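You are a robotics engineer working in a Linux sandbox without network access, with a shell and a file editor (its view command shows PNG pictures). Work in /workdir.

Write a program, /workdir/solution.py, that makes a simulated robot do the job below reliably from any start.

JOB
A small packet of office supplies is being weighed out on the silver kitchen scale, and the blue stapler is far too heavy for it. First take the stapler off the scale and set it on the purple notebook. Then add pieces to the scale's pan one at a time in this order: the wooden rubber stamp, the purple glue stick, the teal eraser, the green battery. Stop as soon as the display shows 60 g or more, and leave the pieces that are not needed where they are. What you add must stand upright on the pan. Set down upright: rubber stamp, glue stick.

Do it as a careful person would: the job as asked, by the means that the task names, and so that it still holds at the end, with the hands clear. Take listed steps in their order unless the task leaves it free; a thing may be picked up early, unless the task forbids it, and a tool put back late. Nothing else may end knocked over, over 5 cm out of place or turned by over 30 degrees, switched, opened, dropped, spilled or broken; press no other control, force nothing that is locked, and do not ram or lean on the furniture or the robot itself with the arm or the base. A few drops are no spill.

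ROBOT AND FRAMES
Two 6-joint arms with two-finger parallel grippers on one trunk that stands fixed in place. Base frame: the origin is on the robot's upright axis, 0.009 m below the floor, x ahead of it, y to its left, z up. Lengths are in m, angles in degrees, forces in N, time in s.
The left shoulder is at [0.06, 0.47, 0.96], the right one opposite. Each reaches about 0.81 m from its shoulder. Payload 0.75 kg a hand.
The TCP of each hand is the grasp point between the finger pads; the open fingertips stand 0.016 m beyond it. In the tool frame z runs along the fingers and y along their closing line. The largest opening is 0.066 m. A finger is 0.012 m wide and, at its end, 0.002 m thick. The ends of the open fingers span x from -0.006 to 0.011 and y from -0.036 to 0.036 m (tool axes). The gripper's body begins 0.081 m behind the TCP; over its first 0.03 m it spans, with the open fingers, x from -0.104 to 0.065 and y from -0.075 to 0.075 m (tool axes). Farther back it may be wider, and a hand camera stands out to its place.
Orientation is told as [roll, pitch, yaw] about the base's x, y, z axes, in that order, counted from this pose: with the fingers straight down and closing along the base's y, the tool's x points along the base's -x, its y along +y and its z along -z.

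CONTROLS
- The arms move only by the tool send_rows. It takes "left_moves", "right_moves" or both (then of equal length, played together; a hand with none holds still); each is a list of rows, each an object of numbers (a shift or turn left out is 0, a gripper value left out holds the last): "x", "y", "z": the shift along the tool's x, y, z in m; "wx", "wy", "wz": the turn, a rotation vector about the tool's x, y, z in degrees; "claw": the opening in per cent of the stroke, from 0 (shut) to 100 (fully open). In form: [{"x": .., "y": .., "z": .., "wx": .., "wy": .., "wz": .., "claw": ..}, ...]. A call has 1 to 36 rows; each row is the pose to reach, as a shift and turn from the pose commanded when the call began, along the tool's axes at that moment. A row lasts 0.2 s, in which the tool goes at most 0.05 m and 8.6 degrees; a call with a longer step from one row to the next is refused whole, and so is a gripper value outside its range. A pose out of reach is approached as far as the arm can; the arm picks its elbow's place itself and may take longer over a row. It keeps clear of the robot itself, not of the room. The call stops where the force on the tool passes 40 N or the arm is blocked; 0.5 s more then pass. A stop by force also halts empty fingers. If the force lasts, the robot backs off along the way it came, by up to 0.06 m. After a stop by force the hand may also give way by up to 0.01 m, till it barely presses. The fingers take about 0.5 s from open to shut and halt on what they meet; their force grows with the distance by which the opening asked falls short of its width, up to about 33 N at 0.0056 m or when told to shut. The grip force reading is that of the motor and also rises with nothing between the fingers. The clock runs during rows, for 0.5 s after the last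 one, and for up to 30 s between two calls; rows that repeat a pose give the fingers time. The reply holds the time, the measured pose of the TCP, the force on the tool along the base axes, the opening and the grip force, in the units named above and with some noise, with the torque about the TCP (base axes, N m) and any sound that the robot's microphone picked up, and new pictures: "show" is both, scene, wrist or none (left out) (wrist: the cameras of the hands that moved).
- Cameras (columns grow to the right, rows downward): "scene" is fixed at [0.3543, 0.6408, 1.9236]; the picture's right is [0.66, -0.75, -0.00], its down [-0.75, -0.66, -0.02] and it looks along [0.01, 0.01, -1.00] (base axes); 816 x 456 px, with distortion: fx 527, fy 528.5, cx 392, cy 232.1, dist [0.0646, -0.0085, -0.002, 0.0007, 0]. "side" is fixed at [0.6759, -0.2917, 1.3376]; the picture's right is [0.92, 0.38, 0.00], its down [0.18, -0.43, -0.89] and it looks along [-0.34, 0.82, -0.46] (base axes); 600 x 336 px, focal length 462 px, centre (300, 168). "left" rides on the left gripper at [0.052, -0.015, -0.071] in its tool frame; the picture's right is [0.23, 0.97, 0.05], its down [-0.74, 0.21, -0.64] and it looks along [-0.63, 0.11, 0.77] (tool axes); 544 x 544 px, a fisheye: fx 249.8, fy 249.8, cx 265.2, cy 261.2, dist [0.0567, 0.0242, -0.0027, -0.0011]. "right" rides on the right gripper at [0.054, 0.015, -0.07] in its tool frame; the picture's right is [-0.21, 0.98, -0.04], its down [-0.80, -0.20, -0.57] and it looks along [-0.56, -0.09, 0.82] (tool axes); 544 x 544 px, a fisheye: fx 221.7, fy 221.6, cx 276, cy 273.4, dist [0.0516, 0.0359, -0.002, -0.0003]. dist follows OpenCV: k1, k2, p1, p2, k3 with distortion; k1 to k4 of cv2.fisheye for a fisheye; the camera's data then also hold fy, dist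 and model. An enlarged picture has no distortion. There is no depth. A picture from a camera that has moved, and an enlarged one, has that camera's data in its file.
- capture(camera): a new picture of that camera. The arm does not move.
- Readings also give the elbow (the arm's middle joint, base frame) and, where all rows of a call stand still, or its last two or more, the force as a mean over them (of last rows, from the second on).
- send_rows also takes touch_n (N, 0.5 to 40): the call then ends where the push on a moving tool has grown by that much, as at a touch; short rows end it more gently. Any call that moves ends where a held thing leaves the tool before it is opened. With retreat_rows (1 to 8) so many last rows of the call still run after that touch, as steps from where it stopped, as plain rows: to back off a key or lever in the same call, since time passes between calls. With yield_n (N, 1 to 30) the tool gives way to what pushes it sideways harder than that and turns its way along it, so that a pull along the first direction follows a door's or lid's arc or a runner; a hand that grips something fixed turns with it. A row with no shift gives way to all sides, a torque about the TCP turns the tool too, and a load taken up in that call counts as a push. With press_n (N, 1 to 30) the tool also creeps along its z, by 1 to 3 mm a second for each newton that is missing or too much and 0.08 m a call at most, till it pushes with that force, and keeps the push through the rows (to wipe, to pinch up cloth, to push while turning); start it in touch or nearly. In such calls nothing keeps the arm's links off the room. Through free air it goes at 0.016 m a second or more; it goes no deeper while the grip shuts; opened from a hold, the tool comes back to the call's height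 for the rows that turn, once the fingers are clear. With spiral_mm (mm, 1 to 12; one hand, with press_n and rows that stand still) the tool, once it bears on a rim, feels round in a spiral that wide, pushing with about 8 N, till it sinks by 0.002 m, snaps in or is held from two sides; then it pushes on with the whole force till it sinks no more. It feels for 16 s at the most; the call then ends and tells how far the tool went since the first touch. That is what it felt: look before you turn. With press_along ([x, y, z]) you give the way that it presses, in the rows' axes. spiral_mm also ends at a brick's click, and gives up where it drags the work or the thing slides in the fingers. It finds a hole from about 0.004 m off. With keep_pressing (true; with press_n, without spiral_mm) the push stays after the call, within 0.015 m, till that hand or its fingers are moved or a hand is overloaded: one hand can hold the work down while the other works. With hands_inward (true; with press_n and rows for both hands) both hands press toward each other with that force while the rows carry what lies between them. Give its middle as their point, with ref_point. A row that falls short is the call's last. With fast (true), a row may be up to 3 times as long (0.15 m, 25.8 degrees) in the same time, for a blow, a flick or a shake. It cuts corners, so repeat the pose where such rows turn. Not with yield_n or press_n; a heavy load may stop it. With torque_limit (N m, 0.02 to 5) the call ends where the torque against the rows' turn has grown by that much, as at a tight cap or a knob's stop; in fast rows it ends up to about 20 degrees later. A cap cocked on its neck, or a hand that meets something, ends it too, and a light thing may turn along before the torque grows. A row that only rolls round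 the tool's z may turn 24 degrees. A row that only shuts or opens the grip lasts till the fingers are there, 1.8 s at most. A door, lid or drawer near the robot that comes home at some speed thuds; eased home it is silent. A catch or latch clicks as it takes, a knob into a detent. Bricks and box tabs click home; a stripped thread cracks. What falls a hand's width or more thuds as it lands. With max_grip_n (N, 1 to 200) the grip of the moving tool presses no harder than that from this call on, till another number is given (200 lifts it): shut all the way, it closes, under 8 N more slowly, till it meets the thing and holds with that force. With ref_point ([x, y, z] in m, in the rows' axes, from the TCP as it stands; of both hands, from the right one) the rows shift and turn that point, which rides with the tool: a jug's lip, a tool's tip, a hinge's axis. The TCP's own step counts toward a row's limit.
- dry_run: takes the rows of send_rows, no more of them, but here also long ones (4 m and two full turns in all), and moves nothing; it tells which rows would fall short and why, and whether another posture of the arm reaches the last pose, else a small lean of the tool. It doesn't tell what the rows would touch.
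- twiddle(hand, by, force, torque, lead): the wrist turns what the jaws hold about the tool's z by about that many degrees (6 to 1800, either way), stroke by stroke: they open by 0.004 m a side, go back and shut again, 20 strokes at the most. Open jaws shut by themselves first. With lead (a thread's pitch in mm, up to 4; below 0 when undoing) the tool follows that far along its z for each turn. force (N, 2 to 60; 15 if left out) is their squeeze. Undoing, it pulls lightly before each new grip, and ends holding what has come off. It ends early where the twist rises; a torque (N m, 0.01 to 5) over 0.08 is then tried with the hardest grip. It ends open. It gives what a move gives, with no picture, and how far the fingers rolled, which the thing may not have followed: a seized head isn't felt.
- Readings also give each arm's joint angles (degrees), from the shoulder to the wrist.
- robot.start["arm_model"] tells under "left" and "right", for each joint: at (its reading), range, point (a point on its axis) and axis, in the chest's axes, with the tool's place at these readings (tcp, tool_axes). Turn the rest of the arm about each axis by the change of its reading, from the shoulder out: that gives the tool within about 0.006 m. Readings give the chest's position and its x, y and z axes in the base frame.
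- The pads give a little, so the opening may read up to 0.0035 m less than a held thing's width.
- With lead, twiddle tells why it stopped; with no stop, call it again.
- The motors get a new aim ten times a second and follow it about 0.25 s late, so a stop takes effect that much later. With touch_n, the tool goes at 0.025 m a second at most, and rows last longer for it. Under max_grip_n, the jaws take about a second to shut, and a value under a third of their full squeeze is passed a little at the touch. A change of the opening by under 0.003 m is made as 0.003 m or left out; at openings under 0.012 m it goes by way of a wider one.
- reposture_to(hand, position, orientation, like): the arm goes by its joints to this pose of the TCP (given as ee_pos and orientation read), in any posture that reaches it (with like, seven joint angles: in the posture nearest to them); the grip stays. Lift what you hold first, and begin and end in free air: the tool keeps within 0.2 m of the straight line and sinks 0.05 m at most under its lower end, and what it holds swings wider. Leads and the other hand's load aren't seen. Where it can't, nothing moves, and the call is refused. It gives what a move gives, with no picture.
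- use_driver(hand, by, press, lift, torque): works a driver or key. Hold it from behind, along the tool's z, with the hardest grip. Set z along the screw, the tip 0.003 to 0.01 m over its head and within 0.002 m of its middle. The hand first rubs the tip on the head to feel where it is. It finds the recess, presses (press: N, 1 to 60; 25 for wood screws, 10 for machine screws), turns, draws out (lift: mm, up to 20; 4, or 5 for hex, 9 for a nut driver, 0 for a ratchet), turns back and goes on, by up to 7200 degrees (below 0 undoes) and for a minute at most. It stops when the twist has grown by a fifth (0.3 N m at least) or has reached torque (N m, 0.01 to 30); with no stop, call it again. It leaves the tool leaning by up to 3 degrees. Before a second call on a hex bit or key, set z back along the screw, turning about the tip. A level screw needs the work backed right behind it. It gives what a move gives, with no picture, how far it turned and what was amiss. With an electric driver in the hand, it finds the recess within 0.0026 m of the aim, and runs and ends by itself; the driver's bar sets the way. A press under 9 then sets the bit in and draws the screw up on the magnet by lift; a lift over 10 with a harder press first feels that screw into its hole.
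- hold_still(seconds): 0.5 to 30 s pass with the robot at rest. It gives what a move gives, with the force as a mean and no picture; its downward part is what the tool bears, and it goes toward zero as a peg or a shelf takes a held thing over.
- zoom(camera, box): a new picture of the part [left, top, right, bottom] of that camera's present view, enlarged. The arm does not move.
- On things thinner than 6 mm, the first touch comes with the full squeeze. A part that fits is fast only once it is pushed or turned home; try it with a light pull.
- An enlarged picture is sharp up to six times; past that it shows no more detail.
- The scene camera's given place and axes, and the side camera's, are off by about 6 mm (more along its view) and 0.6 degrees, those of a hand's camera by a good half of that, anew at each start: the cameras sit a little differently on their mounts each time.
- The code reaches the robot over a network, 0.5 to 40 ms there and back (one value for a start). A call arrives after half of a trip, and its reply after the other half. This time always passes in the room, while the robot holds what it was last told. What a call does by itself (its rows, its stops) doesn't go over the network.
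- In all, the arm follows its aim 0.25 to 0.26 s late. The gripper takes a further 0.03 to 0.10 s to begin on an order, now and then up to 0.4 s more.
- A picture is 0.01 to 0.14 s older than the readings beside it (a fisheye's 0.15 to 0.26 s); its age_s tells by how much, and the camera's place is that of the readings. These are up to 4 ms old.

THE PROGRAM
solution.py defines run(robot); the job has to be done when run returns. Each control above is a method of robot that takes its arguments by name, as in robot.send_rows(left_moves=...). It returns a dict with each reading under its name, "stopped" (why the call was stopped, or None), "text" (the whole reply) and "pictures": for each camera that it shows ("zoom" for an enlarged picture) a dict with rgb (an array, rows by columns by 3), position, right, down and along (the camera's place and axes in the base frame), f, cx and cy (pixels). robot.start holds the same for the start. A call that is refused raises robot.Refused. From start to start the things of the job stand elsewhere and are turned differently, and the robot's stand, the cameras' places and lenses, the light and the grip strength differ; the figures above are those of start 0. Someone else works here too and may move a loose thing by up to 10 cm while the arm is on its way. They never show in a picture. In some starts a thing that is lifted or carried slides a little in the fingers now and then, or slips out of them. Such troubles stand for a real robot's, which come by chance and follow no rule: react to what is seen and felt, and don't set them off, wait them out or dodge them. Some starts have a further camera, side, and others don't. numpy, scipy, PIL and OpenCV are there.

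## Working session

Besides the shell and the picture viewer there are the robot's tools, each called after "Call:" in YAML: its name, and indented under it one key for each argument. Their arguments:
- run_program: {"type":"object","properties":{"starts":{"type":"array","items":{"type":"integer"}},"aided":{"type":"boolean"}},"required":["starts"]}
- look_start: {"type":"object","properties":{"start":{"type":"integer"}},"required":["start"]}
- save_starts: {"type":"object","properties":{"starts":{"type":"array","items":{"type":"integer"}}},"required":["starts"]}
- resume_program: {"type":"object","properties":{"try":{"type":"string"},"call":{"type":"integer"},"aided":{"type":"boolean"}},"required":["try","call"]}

Start 0 reads:
clock: 0.0
left_ee_pos: [0.3661, 0.4668, 1.023]
left_orientation: [0.1, 0.7, 0.1]
left_contact_force: [0.6, 0.3, -0.4]
left_torque: [0.02, -0.01, 0.01]
left_opening: 0.066
left_grip_force: 0.0
left_joint angles: [0.7, -9.1, 0.0, 107.3, -0.1, 82.4, 0.8]
left_elbow: [0.072, 0.47, 1.2662]
right_ee_pos: [0.3528, 0.0179, 0.9577]
right_orientation: [-0.8, 0.4, 0.1]
right_contact_force: [-2.0, -2.3, -0.2]
right_torque: [0.09, -0.09, -0.02]
right_opening: 0.066
right_grip_force: 0.0
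right_joint angles: [59.1, 57.4, 0.0, 16.0, 0.0, 107.6, 58.9]
right_elbow: [0.206, -0.226, 1.072]
chest position: [0.0, 0.0001, 0.9599]
chest axes: [[1.0, -0.0001, 0.0], [0.0001, 1.0, 0.0], [0.0, 0.0, 1.0]]
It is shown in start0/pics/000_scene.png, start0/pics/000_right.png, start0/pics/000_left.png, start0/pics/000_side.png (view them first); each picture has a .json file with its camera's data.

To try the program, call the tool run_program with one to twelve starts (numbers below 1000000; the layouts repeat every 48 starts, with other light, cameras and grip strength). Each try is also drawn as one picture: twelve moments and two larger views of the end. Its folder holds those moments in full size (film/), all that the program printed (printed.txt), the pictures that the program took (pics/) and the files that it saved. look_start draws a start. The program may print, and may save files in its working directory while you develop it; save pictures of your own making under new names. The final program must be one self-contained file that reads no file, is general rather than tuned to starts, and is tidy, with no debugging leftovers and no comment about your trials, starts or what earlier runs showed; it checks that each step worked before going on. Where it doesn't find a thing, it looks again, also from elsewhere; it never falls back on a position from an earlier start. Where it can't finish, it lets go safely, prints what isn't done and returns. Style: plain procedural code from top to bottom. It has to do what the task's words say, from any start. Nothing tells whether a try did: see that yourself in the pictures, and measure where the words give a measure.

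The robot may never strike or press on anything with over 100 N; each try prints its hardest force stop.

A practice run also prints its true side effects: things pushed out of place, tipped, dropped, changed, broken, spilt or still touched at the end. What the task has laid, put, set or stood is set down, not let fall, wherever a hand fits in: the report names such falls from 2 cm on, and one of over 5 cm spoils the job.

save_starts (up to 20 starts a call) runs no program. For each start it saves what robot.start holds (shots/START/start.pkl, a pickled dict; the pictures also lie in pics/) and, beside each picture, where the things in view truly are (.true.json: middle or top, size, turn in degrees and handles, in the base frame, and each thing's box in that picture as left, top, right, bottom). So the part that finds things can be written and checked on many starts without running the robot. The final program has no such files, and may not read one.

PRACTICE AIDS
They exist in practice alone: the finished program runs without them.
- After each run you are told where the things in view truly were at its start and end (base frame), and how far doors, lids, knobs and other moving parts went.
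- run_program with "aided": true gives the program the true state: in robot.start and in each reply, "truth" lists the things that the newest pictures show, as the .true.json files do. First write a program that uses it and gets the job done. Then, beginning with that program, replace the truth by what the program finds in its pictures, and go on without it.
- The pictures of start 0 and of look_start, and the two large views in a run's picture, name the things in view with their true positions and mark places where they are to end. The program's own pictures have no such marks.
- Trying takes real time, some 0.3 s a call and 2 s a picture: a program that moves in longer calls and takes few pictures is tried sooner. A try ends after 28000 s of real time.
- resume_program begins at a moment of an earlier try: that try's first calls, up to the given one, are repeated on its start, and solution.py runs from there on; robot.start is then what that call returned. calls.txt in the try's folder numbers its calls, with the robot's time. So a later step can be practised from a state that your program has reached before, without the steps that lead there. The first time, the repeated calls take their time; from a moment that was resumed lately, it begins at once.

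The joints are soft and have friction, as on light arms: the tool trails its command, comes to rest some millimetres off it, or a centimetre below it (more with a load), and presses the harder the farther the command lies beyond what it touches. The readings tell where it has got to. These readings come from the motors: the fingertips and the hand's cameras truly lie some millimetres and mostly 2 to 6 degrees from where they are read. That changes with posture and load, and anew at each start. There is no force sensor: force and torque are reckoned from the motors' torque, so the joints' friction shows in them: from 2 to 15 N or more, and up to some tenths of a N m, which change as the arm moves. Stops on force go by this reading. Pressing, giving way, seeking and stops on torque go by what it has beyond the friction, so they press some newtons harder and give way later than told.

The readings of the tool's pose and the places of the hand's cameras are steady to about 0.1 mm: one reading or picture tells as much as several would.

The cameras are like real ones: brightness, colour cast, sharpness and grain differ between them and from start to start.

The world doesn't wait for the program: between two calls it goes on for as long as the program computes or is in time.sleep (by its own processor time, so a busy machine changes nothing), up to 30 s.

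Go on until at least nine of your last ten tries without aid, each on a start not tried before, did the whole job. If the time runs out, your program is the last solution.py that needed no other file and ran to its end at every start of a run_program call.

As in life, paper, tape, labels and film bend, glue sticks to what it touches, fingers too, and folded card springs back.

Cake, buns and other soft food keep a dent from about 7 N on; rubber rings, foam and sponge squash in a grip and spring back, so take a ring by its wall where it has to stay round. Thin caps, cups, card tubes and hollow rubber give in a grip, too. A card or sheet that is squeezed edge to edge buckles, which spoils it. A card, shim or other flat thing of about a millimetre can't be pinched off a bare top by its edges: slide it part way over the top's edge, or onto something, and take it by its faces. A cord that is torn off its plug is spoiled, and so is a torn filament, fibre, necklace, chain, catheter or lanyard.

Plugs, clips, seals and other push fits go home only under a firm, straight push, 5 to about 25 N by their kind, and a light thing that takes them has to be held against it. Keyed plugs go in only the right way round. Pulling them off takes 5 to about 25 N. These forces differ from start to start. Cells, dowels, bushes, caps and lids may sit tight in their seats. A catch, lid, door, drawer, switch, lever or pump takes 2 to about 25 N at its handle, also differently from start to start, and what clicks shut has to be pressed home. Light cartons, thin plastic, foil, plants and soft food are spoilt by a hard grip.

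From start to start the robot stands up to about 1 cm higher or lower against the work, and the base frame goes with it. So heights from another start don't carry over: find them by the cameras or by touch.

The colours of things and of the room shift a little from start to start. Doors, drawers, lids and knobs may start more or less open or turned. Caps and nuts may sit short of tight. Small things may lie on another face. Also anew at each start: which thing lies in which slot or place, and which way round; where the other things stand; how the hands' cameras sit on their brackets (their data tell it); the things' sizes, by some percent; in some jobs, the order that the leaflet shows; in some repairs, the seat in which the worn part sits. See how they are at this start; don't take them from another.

```bash
cd /workdir; ls -laR . | head -50; for f in start0/pics/*.json; do echo $f; cat $f; echo; done; nproc; free -g; python -V; pip list 2>/dev/null | head -50
```

```text
.:
total 16
drwxr-xr-x  4 agent agent 4096 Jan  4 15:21 .
drwxr-xr-x 22 root  root  4096 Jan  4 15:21 ..
drwxr-xr-x  2 agent agent 4096 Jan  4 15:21 pics
drwxr-xr-x  3 agent agent 4096 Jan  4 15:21 start0

./pics:
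total 8
drwxr-xr-x 2 agent agent 4096 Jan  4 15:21 .
drwxr-xr-x 4 agent agent 4096 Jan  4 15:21 ..

./start0:
total 12
drwxr-xr-x 3 agent agent 4096 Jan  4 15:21 .
drwxr-xr-x 4 agent agent 4096 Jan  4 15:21 ..
drwxr-xr-x 2 agent agent 4096 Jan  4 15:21 pics

./start0/pics:
total 1488
drwxr-xr-x 2 agent agent   4096 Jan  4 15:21 .
drwxr-xr-x 3 agent agent   4096 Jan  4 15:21 ..
-rw-r--r-- 1 agent agent    275 Jan  1  1970 000_left.json
-rw-r--r-- 1 agent agent 423079 Jan  1  1970 000_left.png
-rw-r--r-- 1 agent agent    273 Jan  1  1970 000_right.json
-rw-r--r-- 1 agent agent 303827 Jan  1  1970 000_right.png
-rw-r--r-- 1 agent agent    279 Jan  1  1970 000_scene.json
-rw-r--r-- 1 agent agent 456769 Jan  1  1970 000_scene.png
-rw-r--r-- 1 agent agent    197 Jan  1  1970 000_side.json
-rw-r--r-- 1 agent agent 303798 Jan  1  1970 000_side.png
start0/pics/000_left.json
{"position": [0.315, 0.4509, 1.0934], "right": [-0.2318, 0.9716, -0.0477], "down": [0.7477, 0.2094, 0.6301], "along": [0.6221, 0.1105, -0.7751], "f": 249.8, "cx": 265.2, "cy": 261.2, "fy": 249.8, "dist": [0.0567, 0.0242, -0.0027, -0.0011], "model": "fisheye", "age_s": 0.177}
start0/pics/000_right.json
{"position": [0.301, 0.033, 1.0282], "right": [0.2086, 0.9775, 0.0295], "down": [0.8033, -0.1884, 0.5651], "along": [0.5579, -0.0943, -0.8246], "f": 221.7, "cx": 276.0, "cy": 273.4, "fy": 221.6, "dist": [0.0516, 0.0359, -0.002, -0.0003], "model": "fisheye", "age_s": 0.187}
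start0/pics/000_scene.json
{"position": [0.3543, 0.6408, 1.9236], "right": [0.657, -0.7539, -0.0032], "down": [-0.7538, -0.6568, -0.0166], "along": [0.0104, 0.0133, -0.9999], "f": 527.0, "cx": 392.0, "cy": 232.1, "fy": 528.5, "dist": [0.0646, -0.0085, -0.002, 0.0007, 0], "model": "radial", "age_s": 0.099}
start0/pics/000_side.json
{"position": [0.6759, -0.2917, 1.3376], "right": [0.9237, 0.3832, 0.0], "down": [0.1778, -0.4286, -0.8858], "along": [-0.3395, 0.8182, -0.464], "f": 461.6, "cx": 300.0, "cy": 168.0, "age_s": 0.088}
2
               total        used        free      shared  buff/cache   available
Mem:               3           0           3           0           0           3
Swap:              0           0           0
Python 3.13.15
```

View /workdir/start0/pics/000_scene.png

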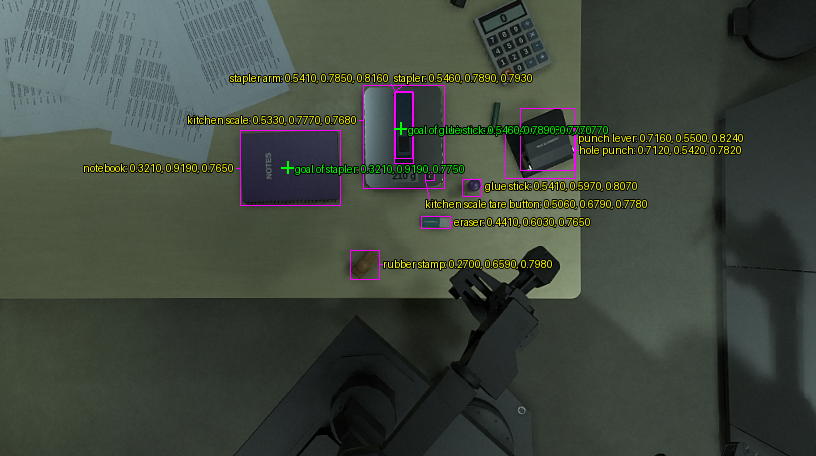

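View /workdir/start0/pics/000_right.png

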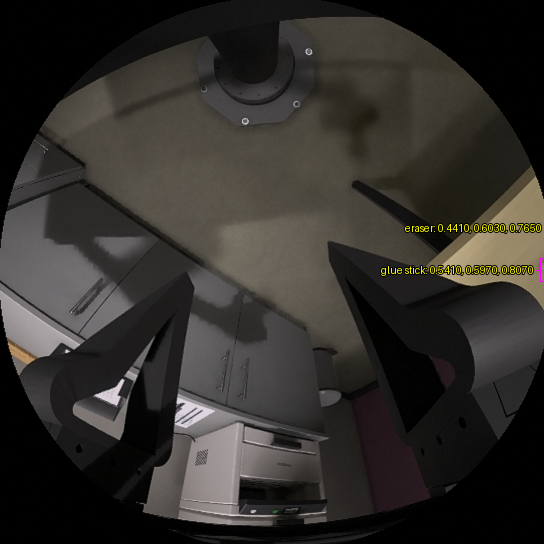

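View /workdir/start0/pics/000_left.png

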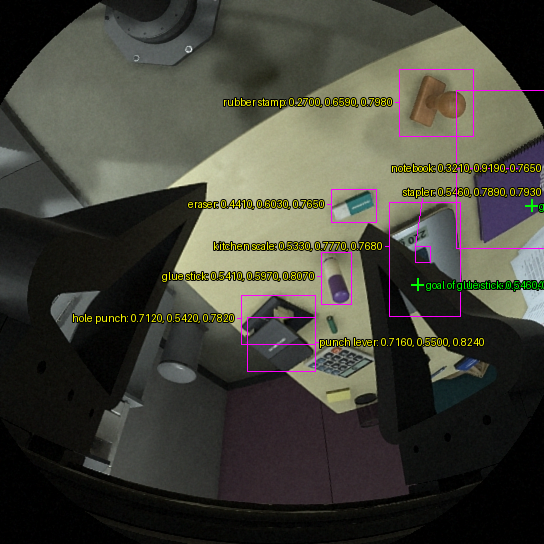

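View /workdir/start0/pics/000_side.png

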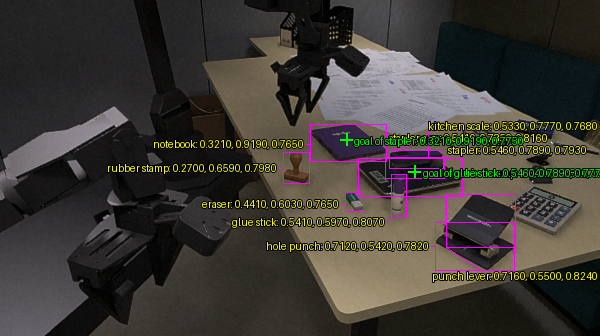

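Call:
save_starts:
  starts: [0,1,2,3,4,5,6,7,8,9,10,11,12,13,14,15,16,17,18,19]

```text
shots/0: start.pkl, pics/000_scene.true.json, pics/000_right.true.json, pics/000_left.true.json, pics/000_side.true.json
shots/1: start.pkl, pics/000_scene.true.json, pics/000_right.true.json, pics/000_left.true.json, pics/000_side.true.json
shots/2: start.pkl, pics/000_scene.true.json, pics/000_right.true.json, pics/000_left.true.json, pics/000_side.true.json
shots/3: start.pkl, pics/000_scene.true.json, pics/000_right.true.json, pics/000_left.true.json, pics/000_side.true.json
shots/4: start.pkl, pics/000_scene.true.json, pics/000_right.true.json, pics/000_left.true.json, pics/000_side.true.json
shots/5: start.pkl, pics/000_scene.true.json, pics/000_right.true.json, pics/000_left.true.json, pics/000_side.true.json
shots/6: start.pkl, pics/000_scene.true.json, pics/000_right.true.json, pics/000_left.true.json, pics/000_side.true.json
shots/7: start.pkl, pics/000_scene.true.json, pics/000_right.true.json, pics/000_left.true.json, pics/000_side.true.json
shots/8: start.pkl, pics/000_scene.true.json, pics/000_right.true.json, pics/000_left.true.json, pics/000_side.true.json
shots/9: start.pkl, pics/000_scene.true.json, pics/000_right.true.json, pics/000_left.true.json, pics/000_side.true.json
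shots/10: start.pkl, pics/000_scene.true.json, pics/000_right.true.json, pics/000_left.true.json, pics/000_side.true.json
shots/11: start.pkl, pics/000_scene.true.json, pics/000_right.true.json, pics/000_left.true.json, pics/000_side.true.json
shots/12: start.pkl, pics/000_scene.true.json, pics/000_right.true.json, pics/000_left.true.json, pics/000_side.true.json
shots/13: start.pkl, pics/000_scene.true.json, pics/000_right.true.json, pics/000_left.true.json, pics/000_side.true.json
shots/14: start.pkl, pics/000_scene.true.json, pics/000_right.true.json, pics/000_left.true.json, pics/000_side.true.json
shots/15: start.pkl, pics/000_scene.true.json, pics/000_right.true.json, pics/000_left.true.json, pics/000_side.true.json
shots/16: start.pkl, pics/000_scene.true.json, pics/000_right.true.json, pics/000_left.true.json, pics/000_side.true.json
shots/17: start.pkl, pics/000_scene.true.json, pics/000_right.true.json, pics/000_left.true.json, pics/000_side.true.json
shots/18: start.pkl, pics/000_scene.true.json, pics/000_right.true.json, pics/000_left.true.json, pics/000_side.true.json
shots/19: start.pkl, pics/000_scene.true.json, pics/000_right.true.json, pics/000_left.true.json, pics/000_side.true.json
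```

```bash
cd /workdir; ls shots/0 shots/0/pics; cat shots/0/pics/000_scene.true.json; echo; python -c "
import pickle
s=pickle.load(open('shots/0/start.pkl','rb'))
for k,v in s.items():
    if k!='pictures': print(k,':',v)
for k,v in s['pictures'].items():
    print(k,{a:(b if a!='rgb' else b.shape) for a,b in v.items()})
"; python -c "
import numpy, scipy, cv2, PIL; print(numpy.__version__, scipy.__version__, cv2.__version__, PIL.__version__)
import importlib
for m in ['torch','sklearn','matplotlib','mujoco','jax','numba','skimage']:
    print(m, importlib.util.find_spec(m))
"; which gcc g++ cc clang
```

```text
shots/0:
pics
start.pkl

shots/0/pics:
000_left.json
000_left.png
000_left.true.json
000_right.json
000_right.png
000_right.true.json
000_scene.json
000_scene.png
000_scene.true.json
000_side.json
000_side.png
000_side.true.json
{"time_s": 0.0, "things": [{"name": "stapler", "centre": [0.546, 0.789, 0.793], "size": [0.038, 0.15, 0.032], "yaw": -48.0, "tilt": 0, "foot_top_z": [0.777, 0.809], "box": [394, 92, 413, 163]}, {"name": "notebook", "centre": [0.321, 0.919, 0.765], "size": [0.155, 0.21, 0.013], "yaw": 43.0, "tilt": 0, "foot_top_z": [0.759, 0.772], "box": [240, 130, 340, 205]}, {"name": "rubber stamp", "centre": [0.27, 0.659, 0.798], "size": [0.062, 0.032, 0.078], "yaw": 178.0, "tilt": 0, "foot_top_z": [0.759, 0.837], "handles": [[0.27, 0.659, 0.82]], "box": [350, 250, 379, 279]}, {"name": "kitchen scale pan", "top": [0.546, 0.789, 0.777], "size": [0.146, 0.14], "yaw": -48.0}, {"name": "glue stick", "centre": [0.541, 0.597, 0.807], "size": [0.025, 0.024, 0.097], "yaw": 84.0, "tilt": 0, "foot_top_z": [0.759, 0.856], "box": [462, 179, 481, 196]}, {"name": "eraser", "centre": [0.441, 0.603, 0.765], "size": [0.062, 0.022, 0.012], "yaw": -53.0, "tilt": 0, "foot_top_z":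 [0.759, 0.77], "box": [421, 216, 450, 228]}, {"name": "kitchen scale tare button", "centre": [0.506, 0.679, 0.778], "handles": [[0.506, 0.679, 0.779]], "moves": "slides", "axis": [0.0, 0.0, -1.0], "now": -0.0, "shut_open": [0.0, 0.002], "box": [425, 172, 434, 180]}, {"name": "punch lever", "centre": [0.716, 0.55, 0.824], "handles": [[0.73, 0.578, 0.84]], "moves": "turns", "axis": [-0.9, 0.44, 0.0], "pivot": [0.696, 0.508, 0.8], "now": -0.0, "shut_open": [0.0, 30.0], "box": [520, 108, 574, 170]}, {"name": "stapler arm", "centre": [0.541, 0.785, 0.816], "handles": [[0.513, 0.759, 0.833]], "moves": "turns", "axis": [0.67, -0.74, 0.0], "pivot": [0.592, 0.831, 0.801], "now": -0.0, "shut_open": [0.0, 6.0], "box": [395, 91, 412, 158]}, {"name": "kitchen scale", "centre": [0.533, 0.777, 0.768], "size": [0.17, 0.22, 0.018], "yaw": -48.0, "tilt": 0, "foot_top_z": [0.759, 0.777], "box": [363, 85, 444, 188]}, {"name": "hole punch", "centre": [0.712, 0.542, 0.782], "size": [0.116, 0.104, 0.047], "yaw": -26.0, "tilt": 0, "foot_top_z": [0.759, 0.806], "box": [505, 128, 575, 178]}]}
stopped : None
text : clock: 0.0
left_ee_pos: [0.3661, 0.4668, 1.023]
left_orientation: [0.1, 0.7, 0.1]
left_contact_force: [0.6, 0.3, -0.4]
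left_torque: [0.02, -0.01, 0.01]
left_opening: 0.066
left_grip_force: 0.0
left_joint angles: [0.7, -9.1, 0.0, 107.3, -0.1, 82.4, 0.8]
left_elbow: [0.072, 0.47, 1.2662]
right_ee_pos: [0.3528, 0.0179, 0.9577]
right_orientation: [-0.8, 0.4, 0.1]
right_contact_force: [-2.0, -2.3, -0.2]
right_torque: [0.09, -0.09, -0.02]
right_opening: 0.066
right_grip_force: 0.0
right_joint angles: [59.1, 57.4, 0.0, 16.0, 0.0, 107.6, 58.9]
right_elbow: [0.206, -0.226, 1.072]
chest position: [0.0, 0.0001, 0.9599]
chest axes: [[1.0, -0.0001, 0.0], [0.0001, 1.0, 0.0], [0.0, 0.0, 1.0]]
clock : 0.0
left_ee_pos : [0.3661, 0.4668, 1.023]
left_orientation : [0.1, 0.7, 0.1]
left_contact_force : [0.6, 0.3, -0.4]
left_torque : [0.02, -0.01, 0.01]
left_opening : 0.066
left_grip_force : 0.0
left_joint angles : [0.7, -9.1, 0.0, 107.3, -0.1, 82.4, 0.8]
left_elbow : [0.072, 0.47, 1.2662]
right_ee_pos : [0.3528, 0.0179, 0.9577]
right_orientation : [-0.8, 0.4, 0.1]
right_contact_force : [-2.0, -2.3, -0.2]
right_torque : [0.09, -0.09, -0.02]
right_opening : 0.066
right_grip_force : 0.0
right_joint angles : [59.1, 57.4, 0.0, 16.0, 0.0, 107.6, 58.9]
right_elbow : [0.206, -0.226, 1.072]
chest position : [0.0, 0.0001, 0.9599]
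chest axes : [[1.0, -0.0001, 0.0], [0.0001, 1.0, 0.0], [0.0, 0.0, 1.0]]
arm_model : {'left': {'at': [0.66, -9.08, 0.0, 107.34, -0.07, 82.45, 0.78], 'range': [[-175.0, 175.0], [-104.0, 70.0], [0.0, 0.0], [2.0, 178.0], [-175.0, 175.0], [-105.0, 126.0], [-175.0, 175.0]], 'point': [[0.06, 0.47, -0.0481], [0.06, 0.47, 0.0], [0.06, 0.47, 0.0], [0.0715, 0.4699, 0.3056], [0.2694, 0.4676, 0.2769], [0.3683, 0.4664, 0.2626], [0.367, 0.4666, 0.1578]], 'axis': [[0.0, 0.0, -1.0], [0.0115, 0.9999, 0.0], [0.0, 0.0, 0.0], [0.0115, 0.9999, 0.0], [-0.9896, 0.0114, 0.1436], [0.0117, 0.9999, 0.0013], [0.0122, -0.0014, 0.9999]], 'slides': [False, False, False, False, False, False, False], 'tcp': [0.366, 0.4667, 0.0628], 'tool_axes': [[-0.9999, -0.0027, 0.0114], [-0.0027, 1.0, 0.0014], [-0.0114, 0.0014, -0.9999]]}, 'right': {'at': [59.06, 57.38, 0.0, 15.98, 0.0, 107.59, 58.91], 'range': [[-175.0, 175.0], [-104.0, 70.0], [0.0, 0.0], [2.0, 178.0], [-175.0, 175.0], [-105.0, 126.0], [-175.0, 175.0]], 'point': [[0.06, -0.47, -0.048], [0.06, -0.47, 0.0], [0.06, -0.47, 0.0], [0.2064, -0.2257, 0.1115], [0.305, -0.0614, 0.1688], [0.3542, 0.0208, 0.1975], [0.3533, 0.0193, 0.0927]], 'axis': [[0.0, 0.0, 1.0], [-0.8577, 0.5142, 0.0], [0.0, 0.0, 0.0], [-0.8577, 0.5142, 0.0], [0.4927, 0.8218, 0.2864], [-0.8577, 0.5142, -0.0001], [-0.0084, -0.0142, -0.9999]], 'slides': [False, False, False, False, False, False, False], 'tcp': [0.3526, 0.0179, -0.0023], 'tool_axes': [[-1.0, -0.0017, 0.0077], [-0.0018, 0.9999, -0.0142], [-0.0076, -0.0142, -0.9999]]}}
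scene {'position': array([0.3543, 0.6408, 1.9236]), 'right': array([ 0.657 , -0.7539, -0.0032]), 'down': array([-0.7538, -0.6568, -0.0166]), 'along': array([ 0.0104,  0.0133, -0.9999]), 'f': 527.0, 'cx': 392.0, 'cy': 232.1, 'fy': 528.5, 'dist': array([ 0.0646, -0.0085, -0.002 ,  0.0007,  0.    ]), 'model': 'radial', 'age_s': 0.099, 'rgb': (456, 816, 3)}
right {'position': array([0.301 , 0.033 , 1.0282]), 'right': array([0.2086, 0.9775, 0.0295]), 'down': array([ 0.8033, -0.1884,  0.5651]), 'along': array([ 0.5579, -0.0943, -0.8246]), 'f': 221.7, 'cx': 276.0, 'cy': 273.4, 'fy': 221.6, 'dist': array([ 0.0516,  0.0359, -0.002 , -0.0003]), 'model': 'fisheye', 'age_s': 0.187, 'rgb': (544, 544, 3)}
left {'position': array([0.315 , 0.4509, 1.0934]), 'right': array([-0.2318,  0.9716, -0.0477]), 'down': array([0.7477, 0.2094, 0.6301]), 'along': array([ 0.6221,  0.1105, -0.7751]), 'f': 249.8, 'cx': 265.2, 'cy': 261.2, 'fy': 249.8, 'dist': array([ 0.0567,  0.0242, -0.0027, -0.0011]), 'model': 'fisheye', 'age_s': 0.177, 'rgb': (544, 544, 3)}
side {'position': array([ 0.6759, -0.2917,  1.3376]), 'right': array([0.9237, 0.3832, 0.    ]), 'down': array([ 0.1778, -0.4286, -0.8858]), 'along': array([-0.3395,  0.8182, -0.464 ]), 'f': 461.6, 'cx': 300.0, 'cy': 168.0, 'age_s': 0.088, 'rgb': (336, 600, 3)}
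2.3.5 1.16.1 4.12.0 12.3.0
torch None
sklearn None
matplotlib None
jax None
numba None
skimage Nonewhich: no gcc in (/usr/local/sbin:/usr/local/bin:/usr/sbin:/usr/bin:/sbin:/bin)
which: no g++ in (/usr/local/sbin:/usr/local/bin:/usr/sbin:/usr/bin:/sbin:/bin)
which: no cc in (/usr/local/sbin:/usr/local/bin:/usr/sbin:/usr/bin:/sbin:/bin)
which: no clang in (/usr/local/sbin:/usr/local/bin:/usr/sbin:/usr/bin:/sbin:/bin)
```

```bash
cd /workdir; mkdir -p tmp; python -c "
import cv2,numpy as np
for n,(a,b) in enumerate([(0,6),(6,12),(12,18)]):
    ims=[cv2.imread(f'shots/{i}/pics/000_scene.png') for i in range(a,b)]
    print([i.shape for i in ims])
    cv2.imwrite(f'tmp/m{n}.png',np.vstack([np.hstack(ims[i:i+2]) for i in range(0,6,2)]))
"
```

```text
[(456, 816, 3), (456, 816, 3), (456, 816, 3), (456, 816, 3), (456, 816, 3), (456, 816, 3)]
[(456, 816, 3), (456, 816, 3), (456, 816, 3), (456, 816, 3), (456, 816, 3), (456, 816, 3)]
[(456, 816, 3), (456, 816, 3), (456, 816, 3), (456, 816, 3), (456, 816, 3), (456, 816, 3)]
```

View /workdir/tmp/m0.png

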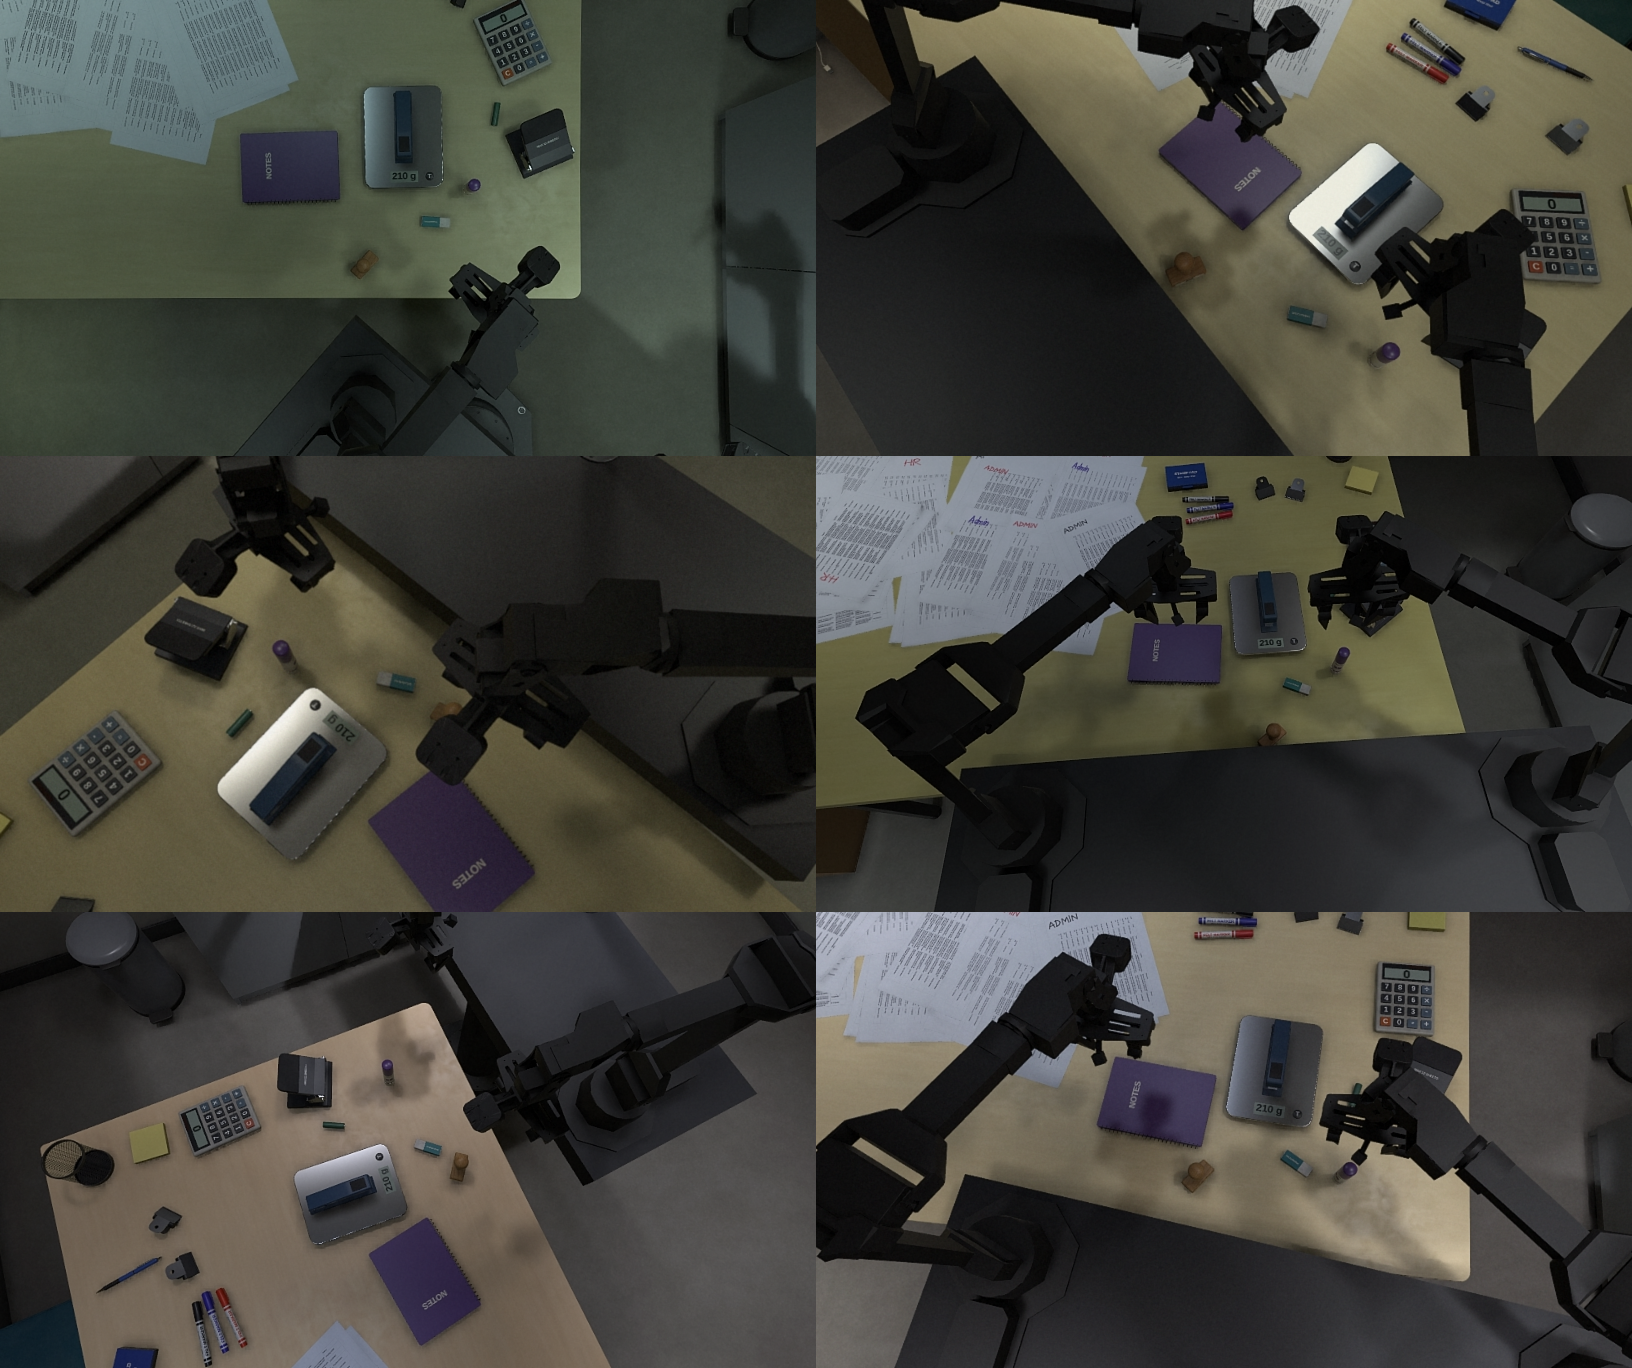

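View /workdir/tmp/m1.png

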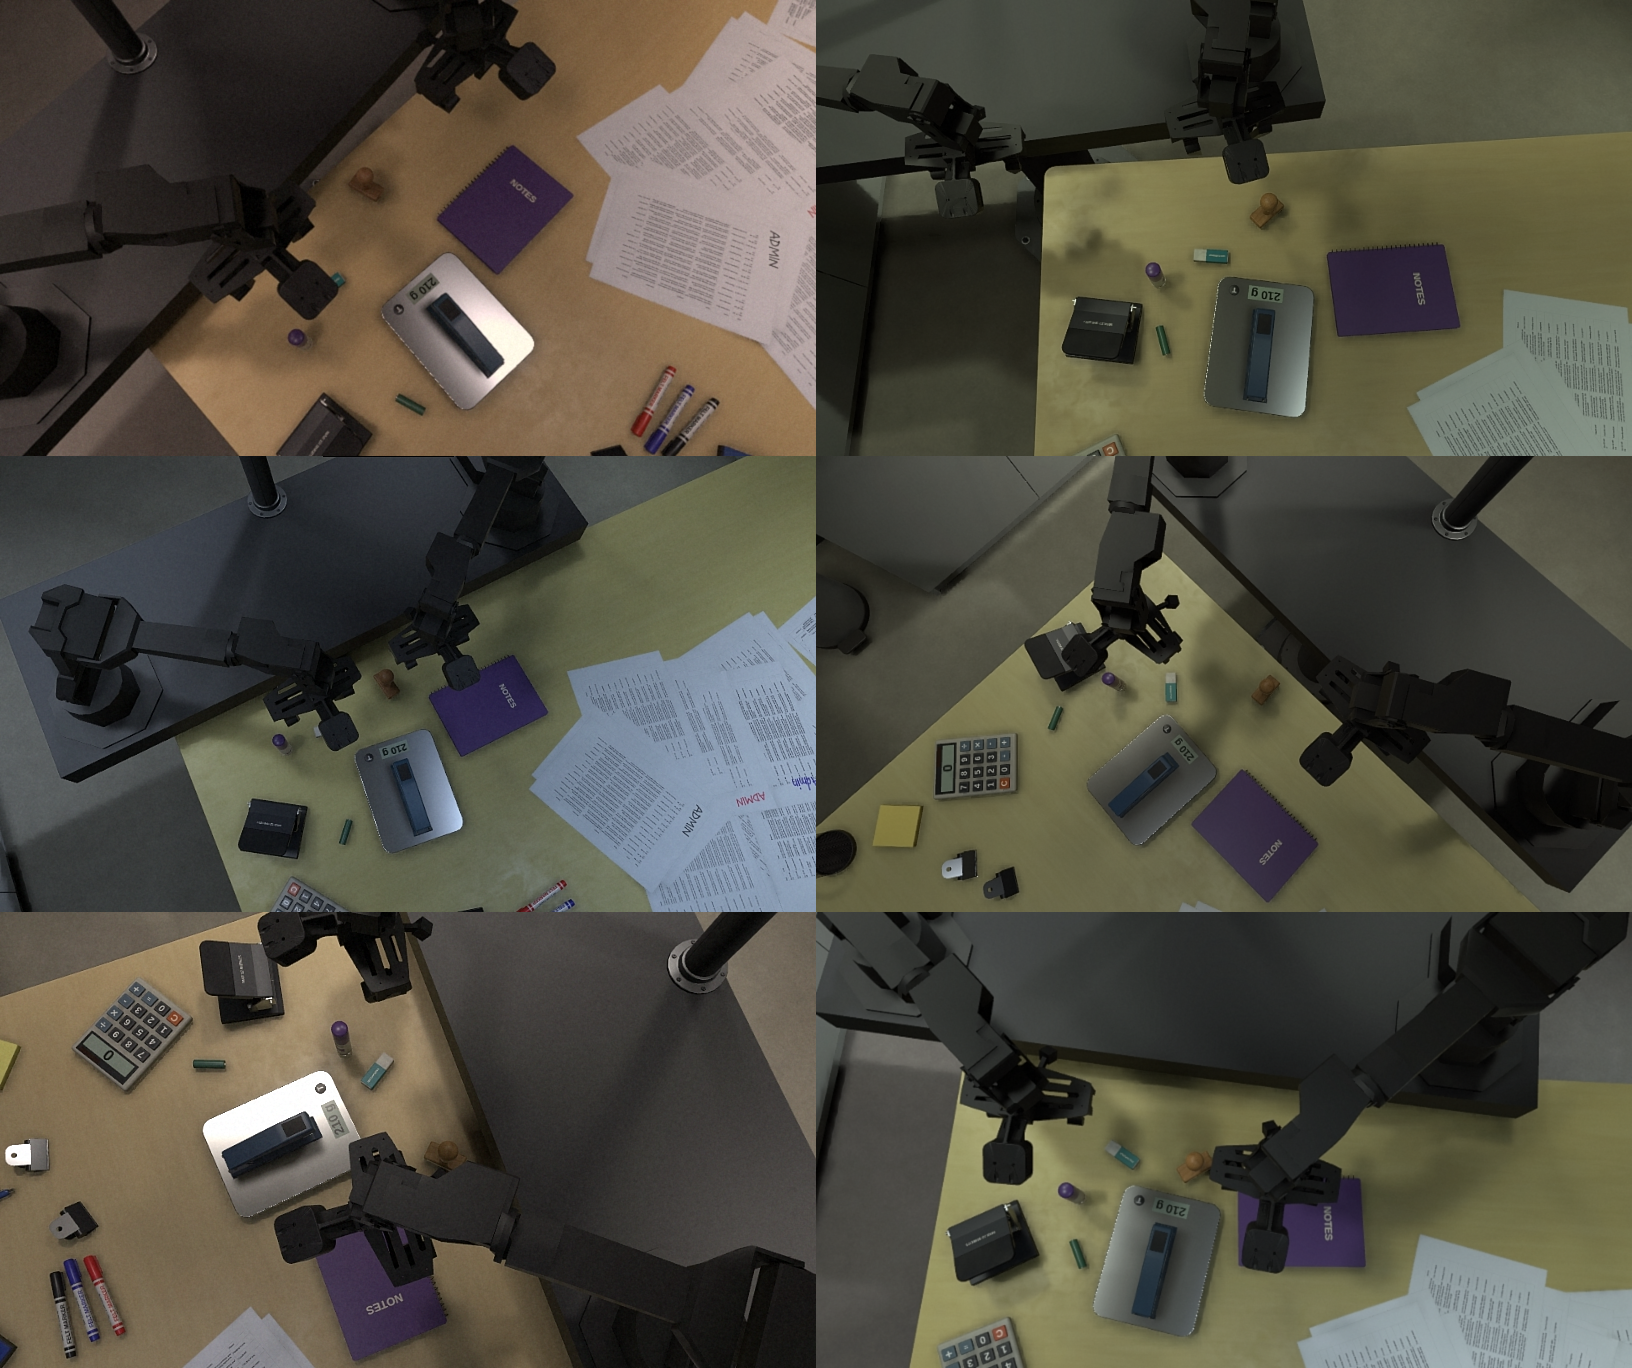

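View /workdir/tmp/m2.png

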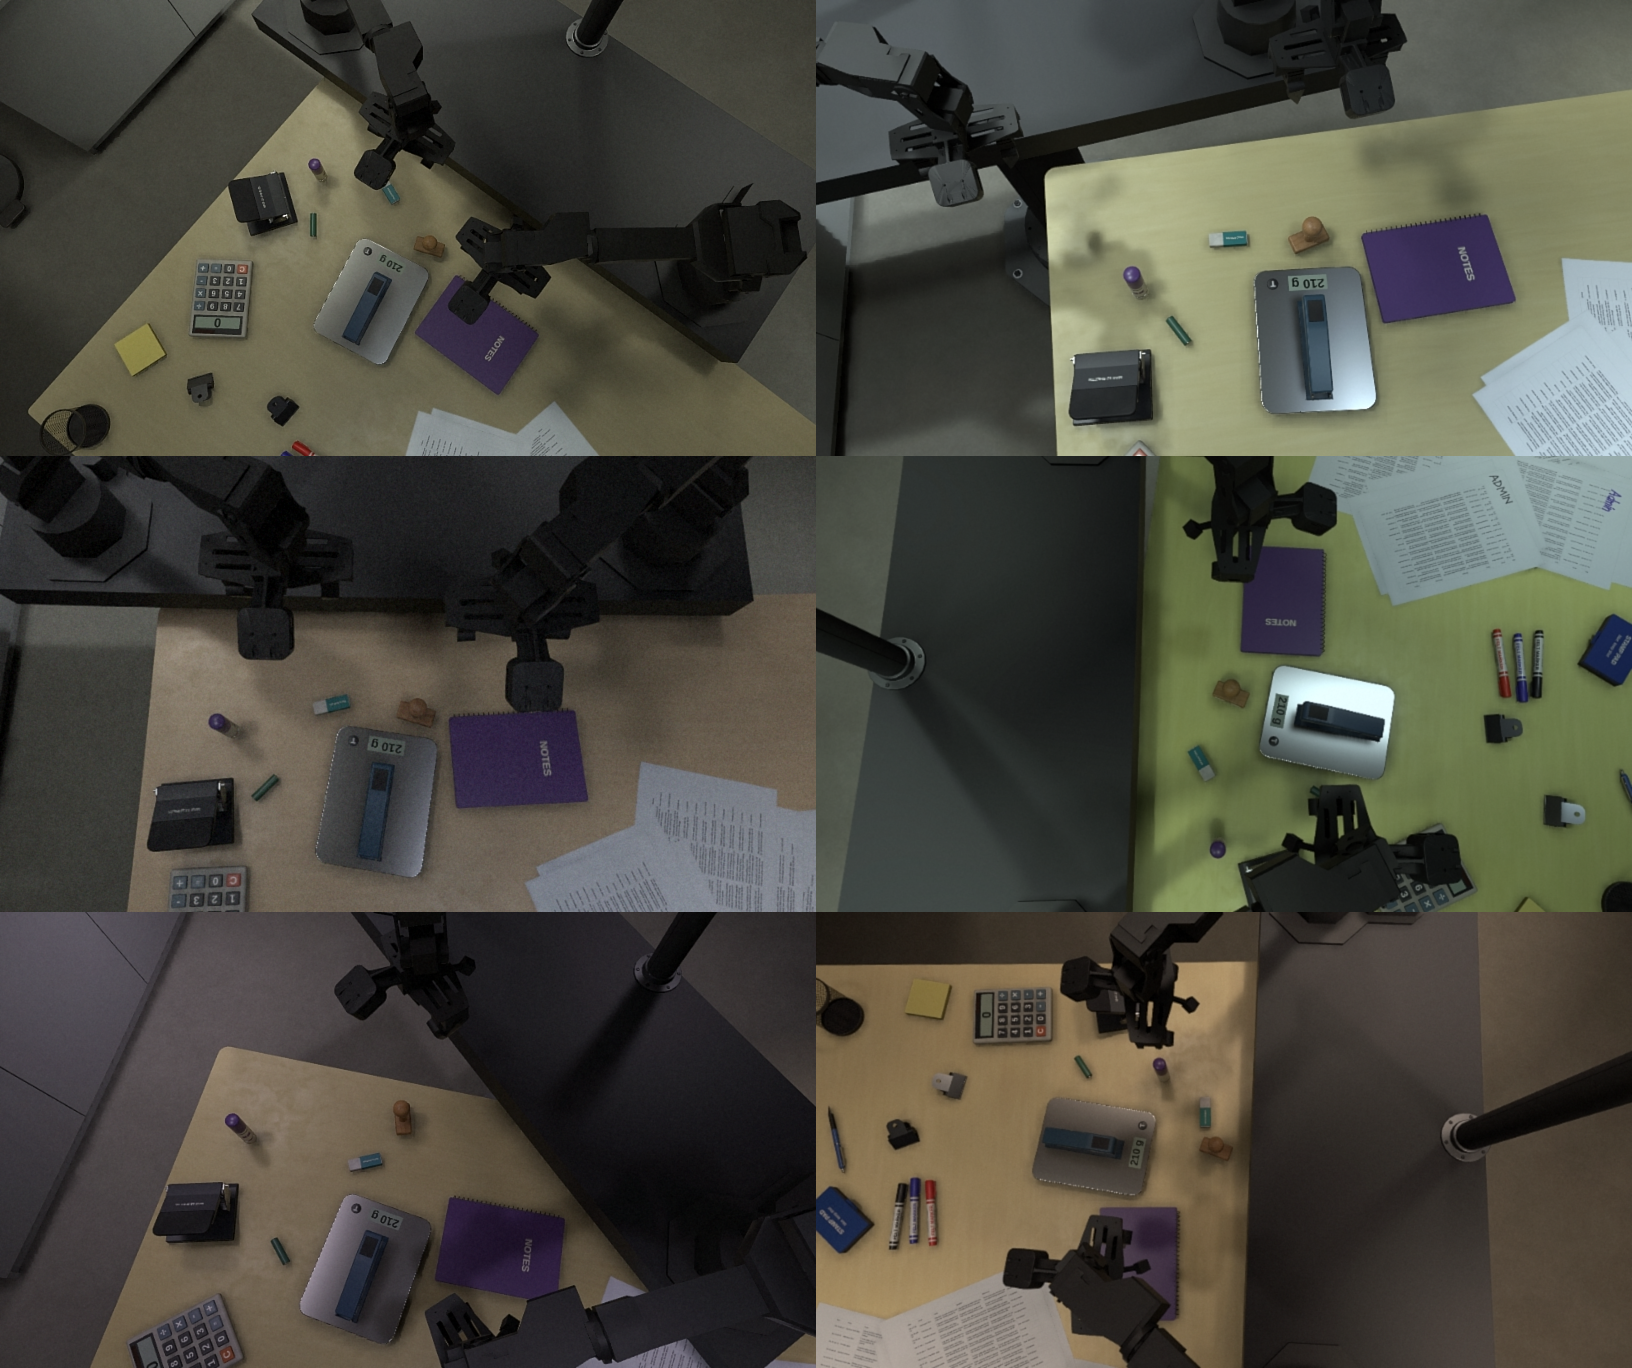

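Call:
save_starts:
  starts: [20,21,22,23,24,25,26,27,28,29,30,31,32,33,34,35,36,37,38,39]

```text
shots/20: start.pkl, pics/000_scene.true.json, pics/000_right.true.json, pics/000_left.true.json, pics/000_side.true.json
shots/21: start.pkl, pics/000_scene.true.json, pics/000_right.true.json, pics/000_left.true.json, pics/000_side.true.json
shots/22: start.pkl, pics/000_scene.true.json, pics/000_right.true.json, pics/000_left.true.json, pics/000_side.true.json
shots/23: start.pkl, pics/000_scene.true.json, pics/000_right.true.json, pics/000_left.true.json, pics/000_side.true.json
shots/24: start.pkl, pics/000_scene.true.json, pics/000_right.true.json, pics/000_left.true.json, pics/000_side.true.json
shots/25: start.pkl, pics/000_scene.true.json, pics/000_right.true.json, pics/000_left.true.json, pics/000_side.true.json
shots/26: start.pkl, pics/000_scene.true.json, pics/000_right.true.json, pics/000_left.true.json, pics/000_side.true.json
shots/27: start.pkl, pics/000_scene.true.json, pics/000_right.true.json, pics/000_left.true.json, pics/000_side.true.json
shots/28: start.pkl, pics/000_scene.true.json, pics/000_right.true.json, pics/000_left.true.json, pics/000_side.true.json
shots/29: start.pkl, pics/000_scene.true.json, pics/000_right.true.json, pics/000_left.true.json, pics/000_side.true.json
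shots/30: start.pkl, pics/000_scene.true.json, pics/000_right.true.json, pics/000_left.true.json, pics/000_side.true.json
shots/31: start.pkl, pics/000_scene.true.json, pics/000_right.true.json, pics/000_left.true.json, pics/000_side.true.json
shots/32: start.pkl, pics/000_scene.true.json, pics/000_right.true.json, pics/000_left.true.json, pics/000_side.true.json
shots/33: start.pkl, pics/000_scene.true.json, pics/000_right.true.json, pics/000_left.true.json, pics/000_side.true.json
shots/34: start.pkl, pics/000_scene.true.json, pics/000_right.true.json, pics/000_left.true.json, pics/000_side.true.json
shots/35: start.pkl, pics/000_scene.true.json, pics/000_right.true.json, pics/000_left.true.json, pics/000_side.true.json
shots/36: start.pkl, pics/000_scene.true.json, pics/000_right.true.json, pics/000_left.true.json, pics/000_side.true.json
shots/37: start.pkl, pics/000_scene.true.json, pics/000_right.true.json, pics/000_left.true.json, pics/000_side.true.json
shots/38: start.pkl, pics/000_scene.true.json, pics/000_right.true.json, pics/000_left.true.json, pics/000_side.true.json
shots/39: start.pkl, pics/000_scene.true.json, pics/000_right.true.json, pics/000_left.true.json, pics/000_side.true.json
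```

Call:
save_starts:
  starts: [40,41,42,43,44,45,46,47,48,49,50,51,52,53,54,55,56,57,58,59]

```text
shots/40: start.pkl, pics/000_scene.true.json, pics/000_right.true.json, pics/000_left.true.json, pics/000_side.true.json
shots/41: start.pkl, pics/000_scene.true.json, pics/000_right.true.json, pics/000_left.true.json, pics/000_side.true.json
shots/42: start.pkl, pics/000_scene.true.json, pics/000_right.true.json, pics/000_left.true.json, pics/000_side.true.json
shots/43: start.pkl, pics/000_scene.true.json, pics/000_right.true.json, pics/000_left.true.json, pics/000_side.true.json
shots/44: start.pkl, pics/000_scene.true.json, pics/000_right.true.json, pics/000_left.true.json, pics/000_side.true.json
shots/45: start.pkl, pics/000_scene.true.json, pics/000_right.true.json, pics/000_left.true.json, pics/000_side.true.json
shots/46: start.pkl, pics/000_scene.true.json, pics/000_right.true.json, pics/000_left.true.json, pics/000_side.true.json
shots/47: start.pkl, pics/000_scene.true.json, pics/000_right.true.json, pics/000_left.true.json, pics/000_side.true.json
shots/48: start.pkl, pics/000_scene.true.json, pics/000_right.true.json, pics/000_left.true.json, pics/000_side.true.json
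shots/49: start.pkl, pics/000_scene.true.json, pics/000_right.true.json, pics/000_left.true.json, pics/000_side.true.json
shots/50: start.pkl, pics/000_scene.true.json, pics/000_right.true.json, pics/000_left.true.json, pics/000_side.true.json
shots/51: start.pkl, pics/000_scene.true.json, pics/000_right.true.json, pics/000_left.true.json, pics/000_side.true.json
shots/52: start.pkl, pics/000_scene.true.json, pics/000_right.true.json, pics/000_left.true.json, pics/000_side.true.json
shots/53: start.pkl, pics/000_scene.true.json, pics/000_right.true.json, pics/000_left.true.json, pics/000_side.true.json
shots/54: start.pkl, pics/000_scene.true.json, pics/000_right.true.json, pics/000_left.true.json, pics/000_side.true.json
shots/55: start.pkl, pics/000_scene.true.json, pics/000_right.true.json, pics/000_left.true.json, pics/000_side.true.json
shots/56: start.pkl, pics/000_scene.true.json, pics/000_right.true.json, pics/000_left.true.json, pics/000_side.true.json
shots/57: start.pkl, pics/000_scene.true.json, pics/000_right.true.json, pics/000_left.true.json, pics/000_side.true.json
shots/58: start.pkl, pics/000_scene.true.json, pics/000_right.true.json, pics/000_left.true.json, pics/000_side.true.json
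shots/59: start.pkl, pics/000_scene.true.json, pics/000_right.true.json, pics/000_left.true.json, pics/000_side.true.json
```

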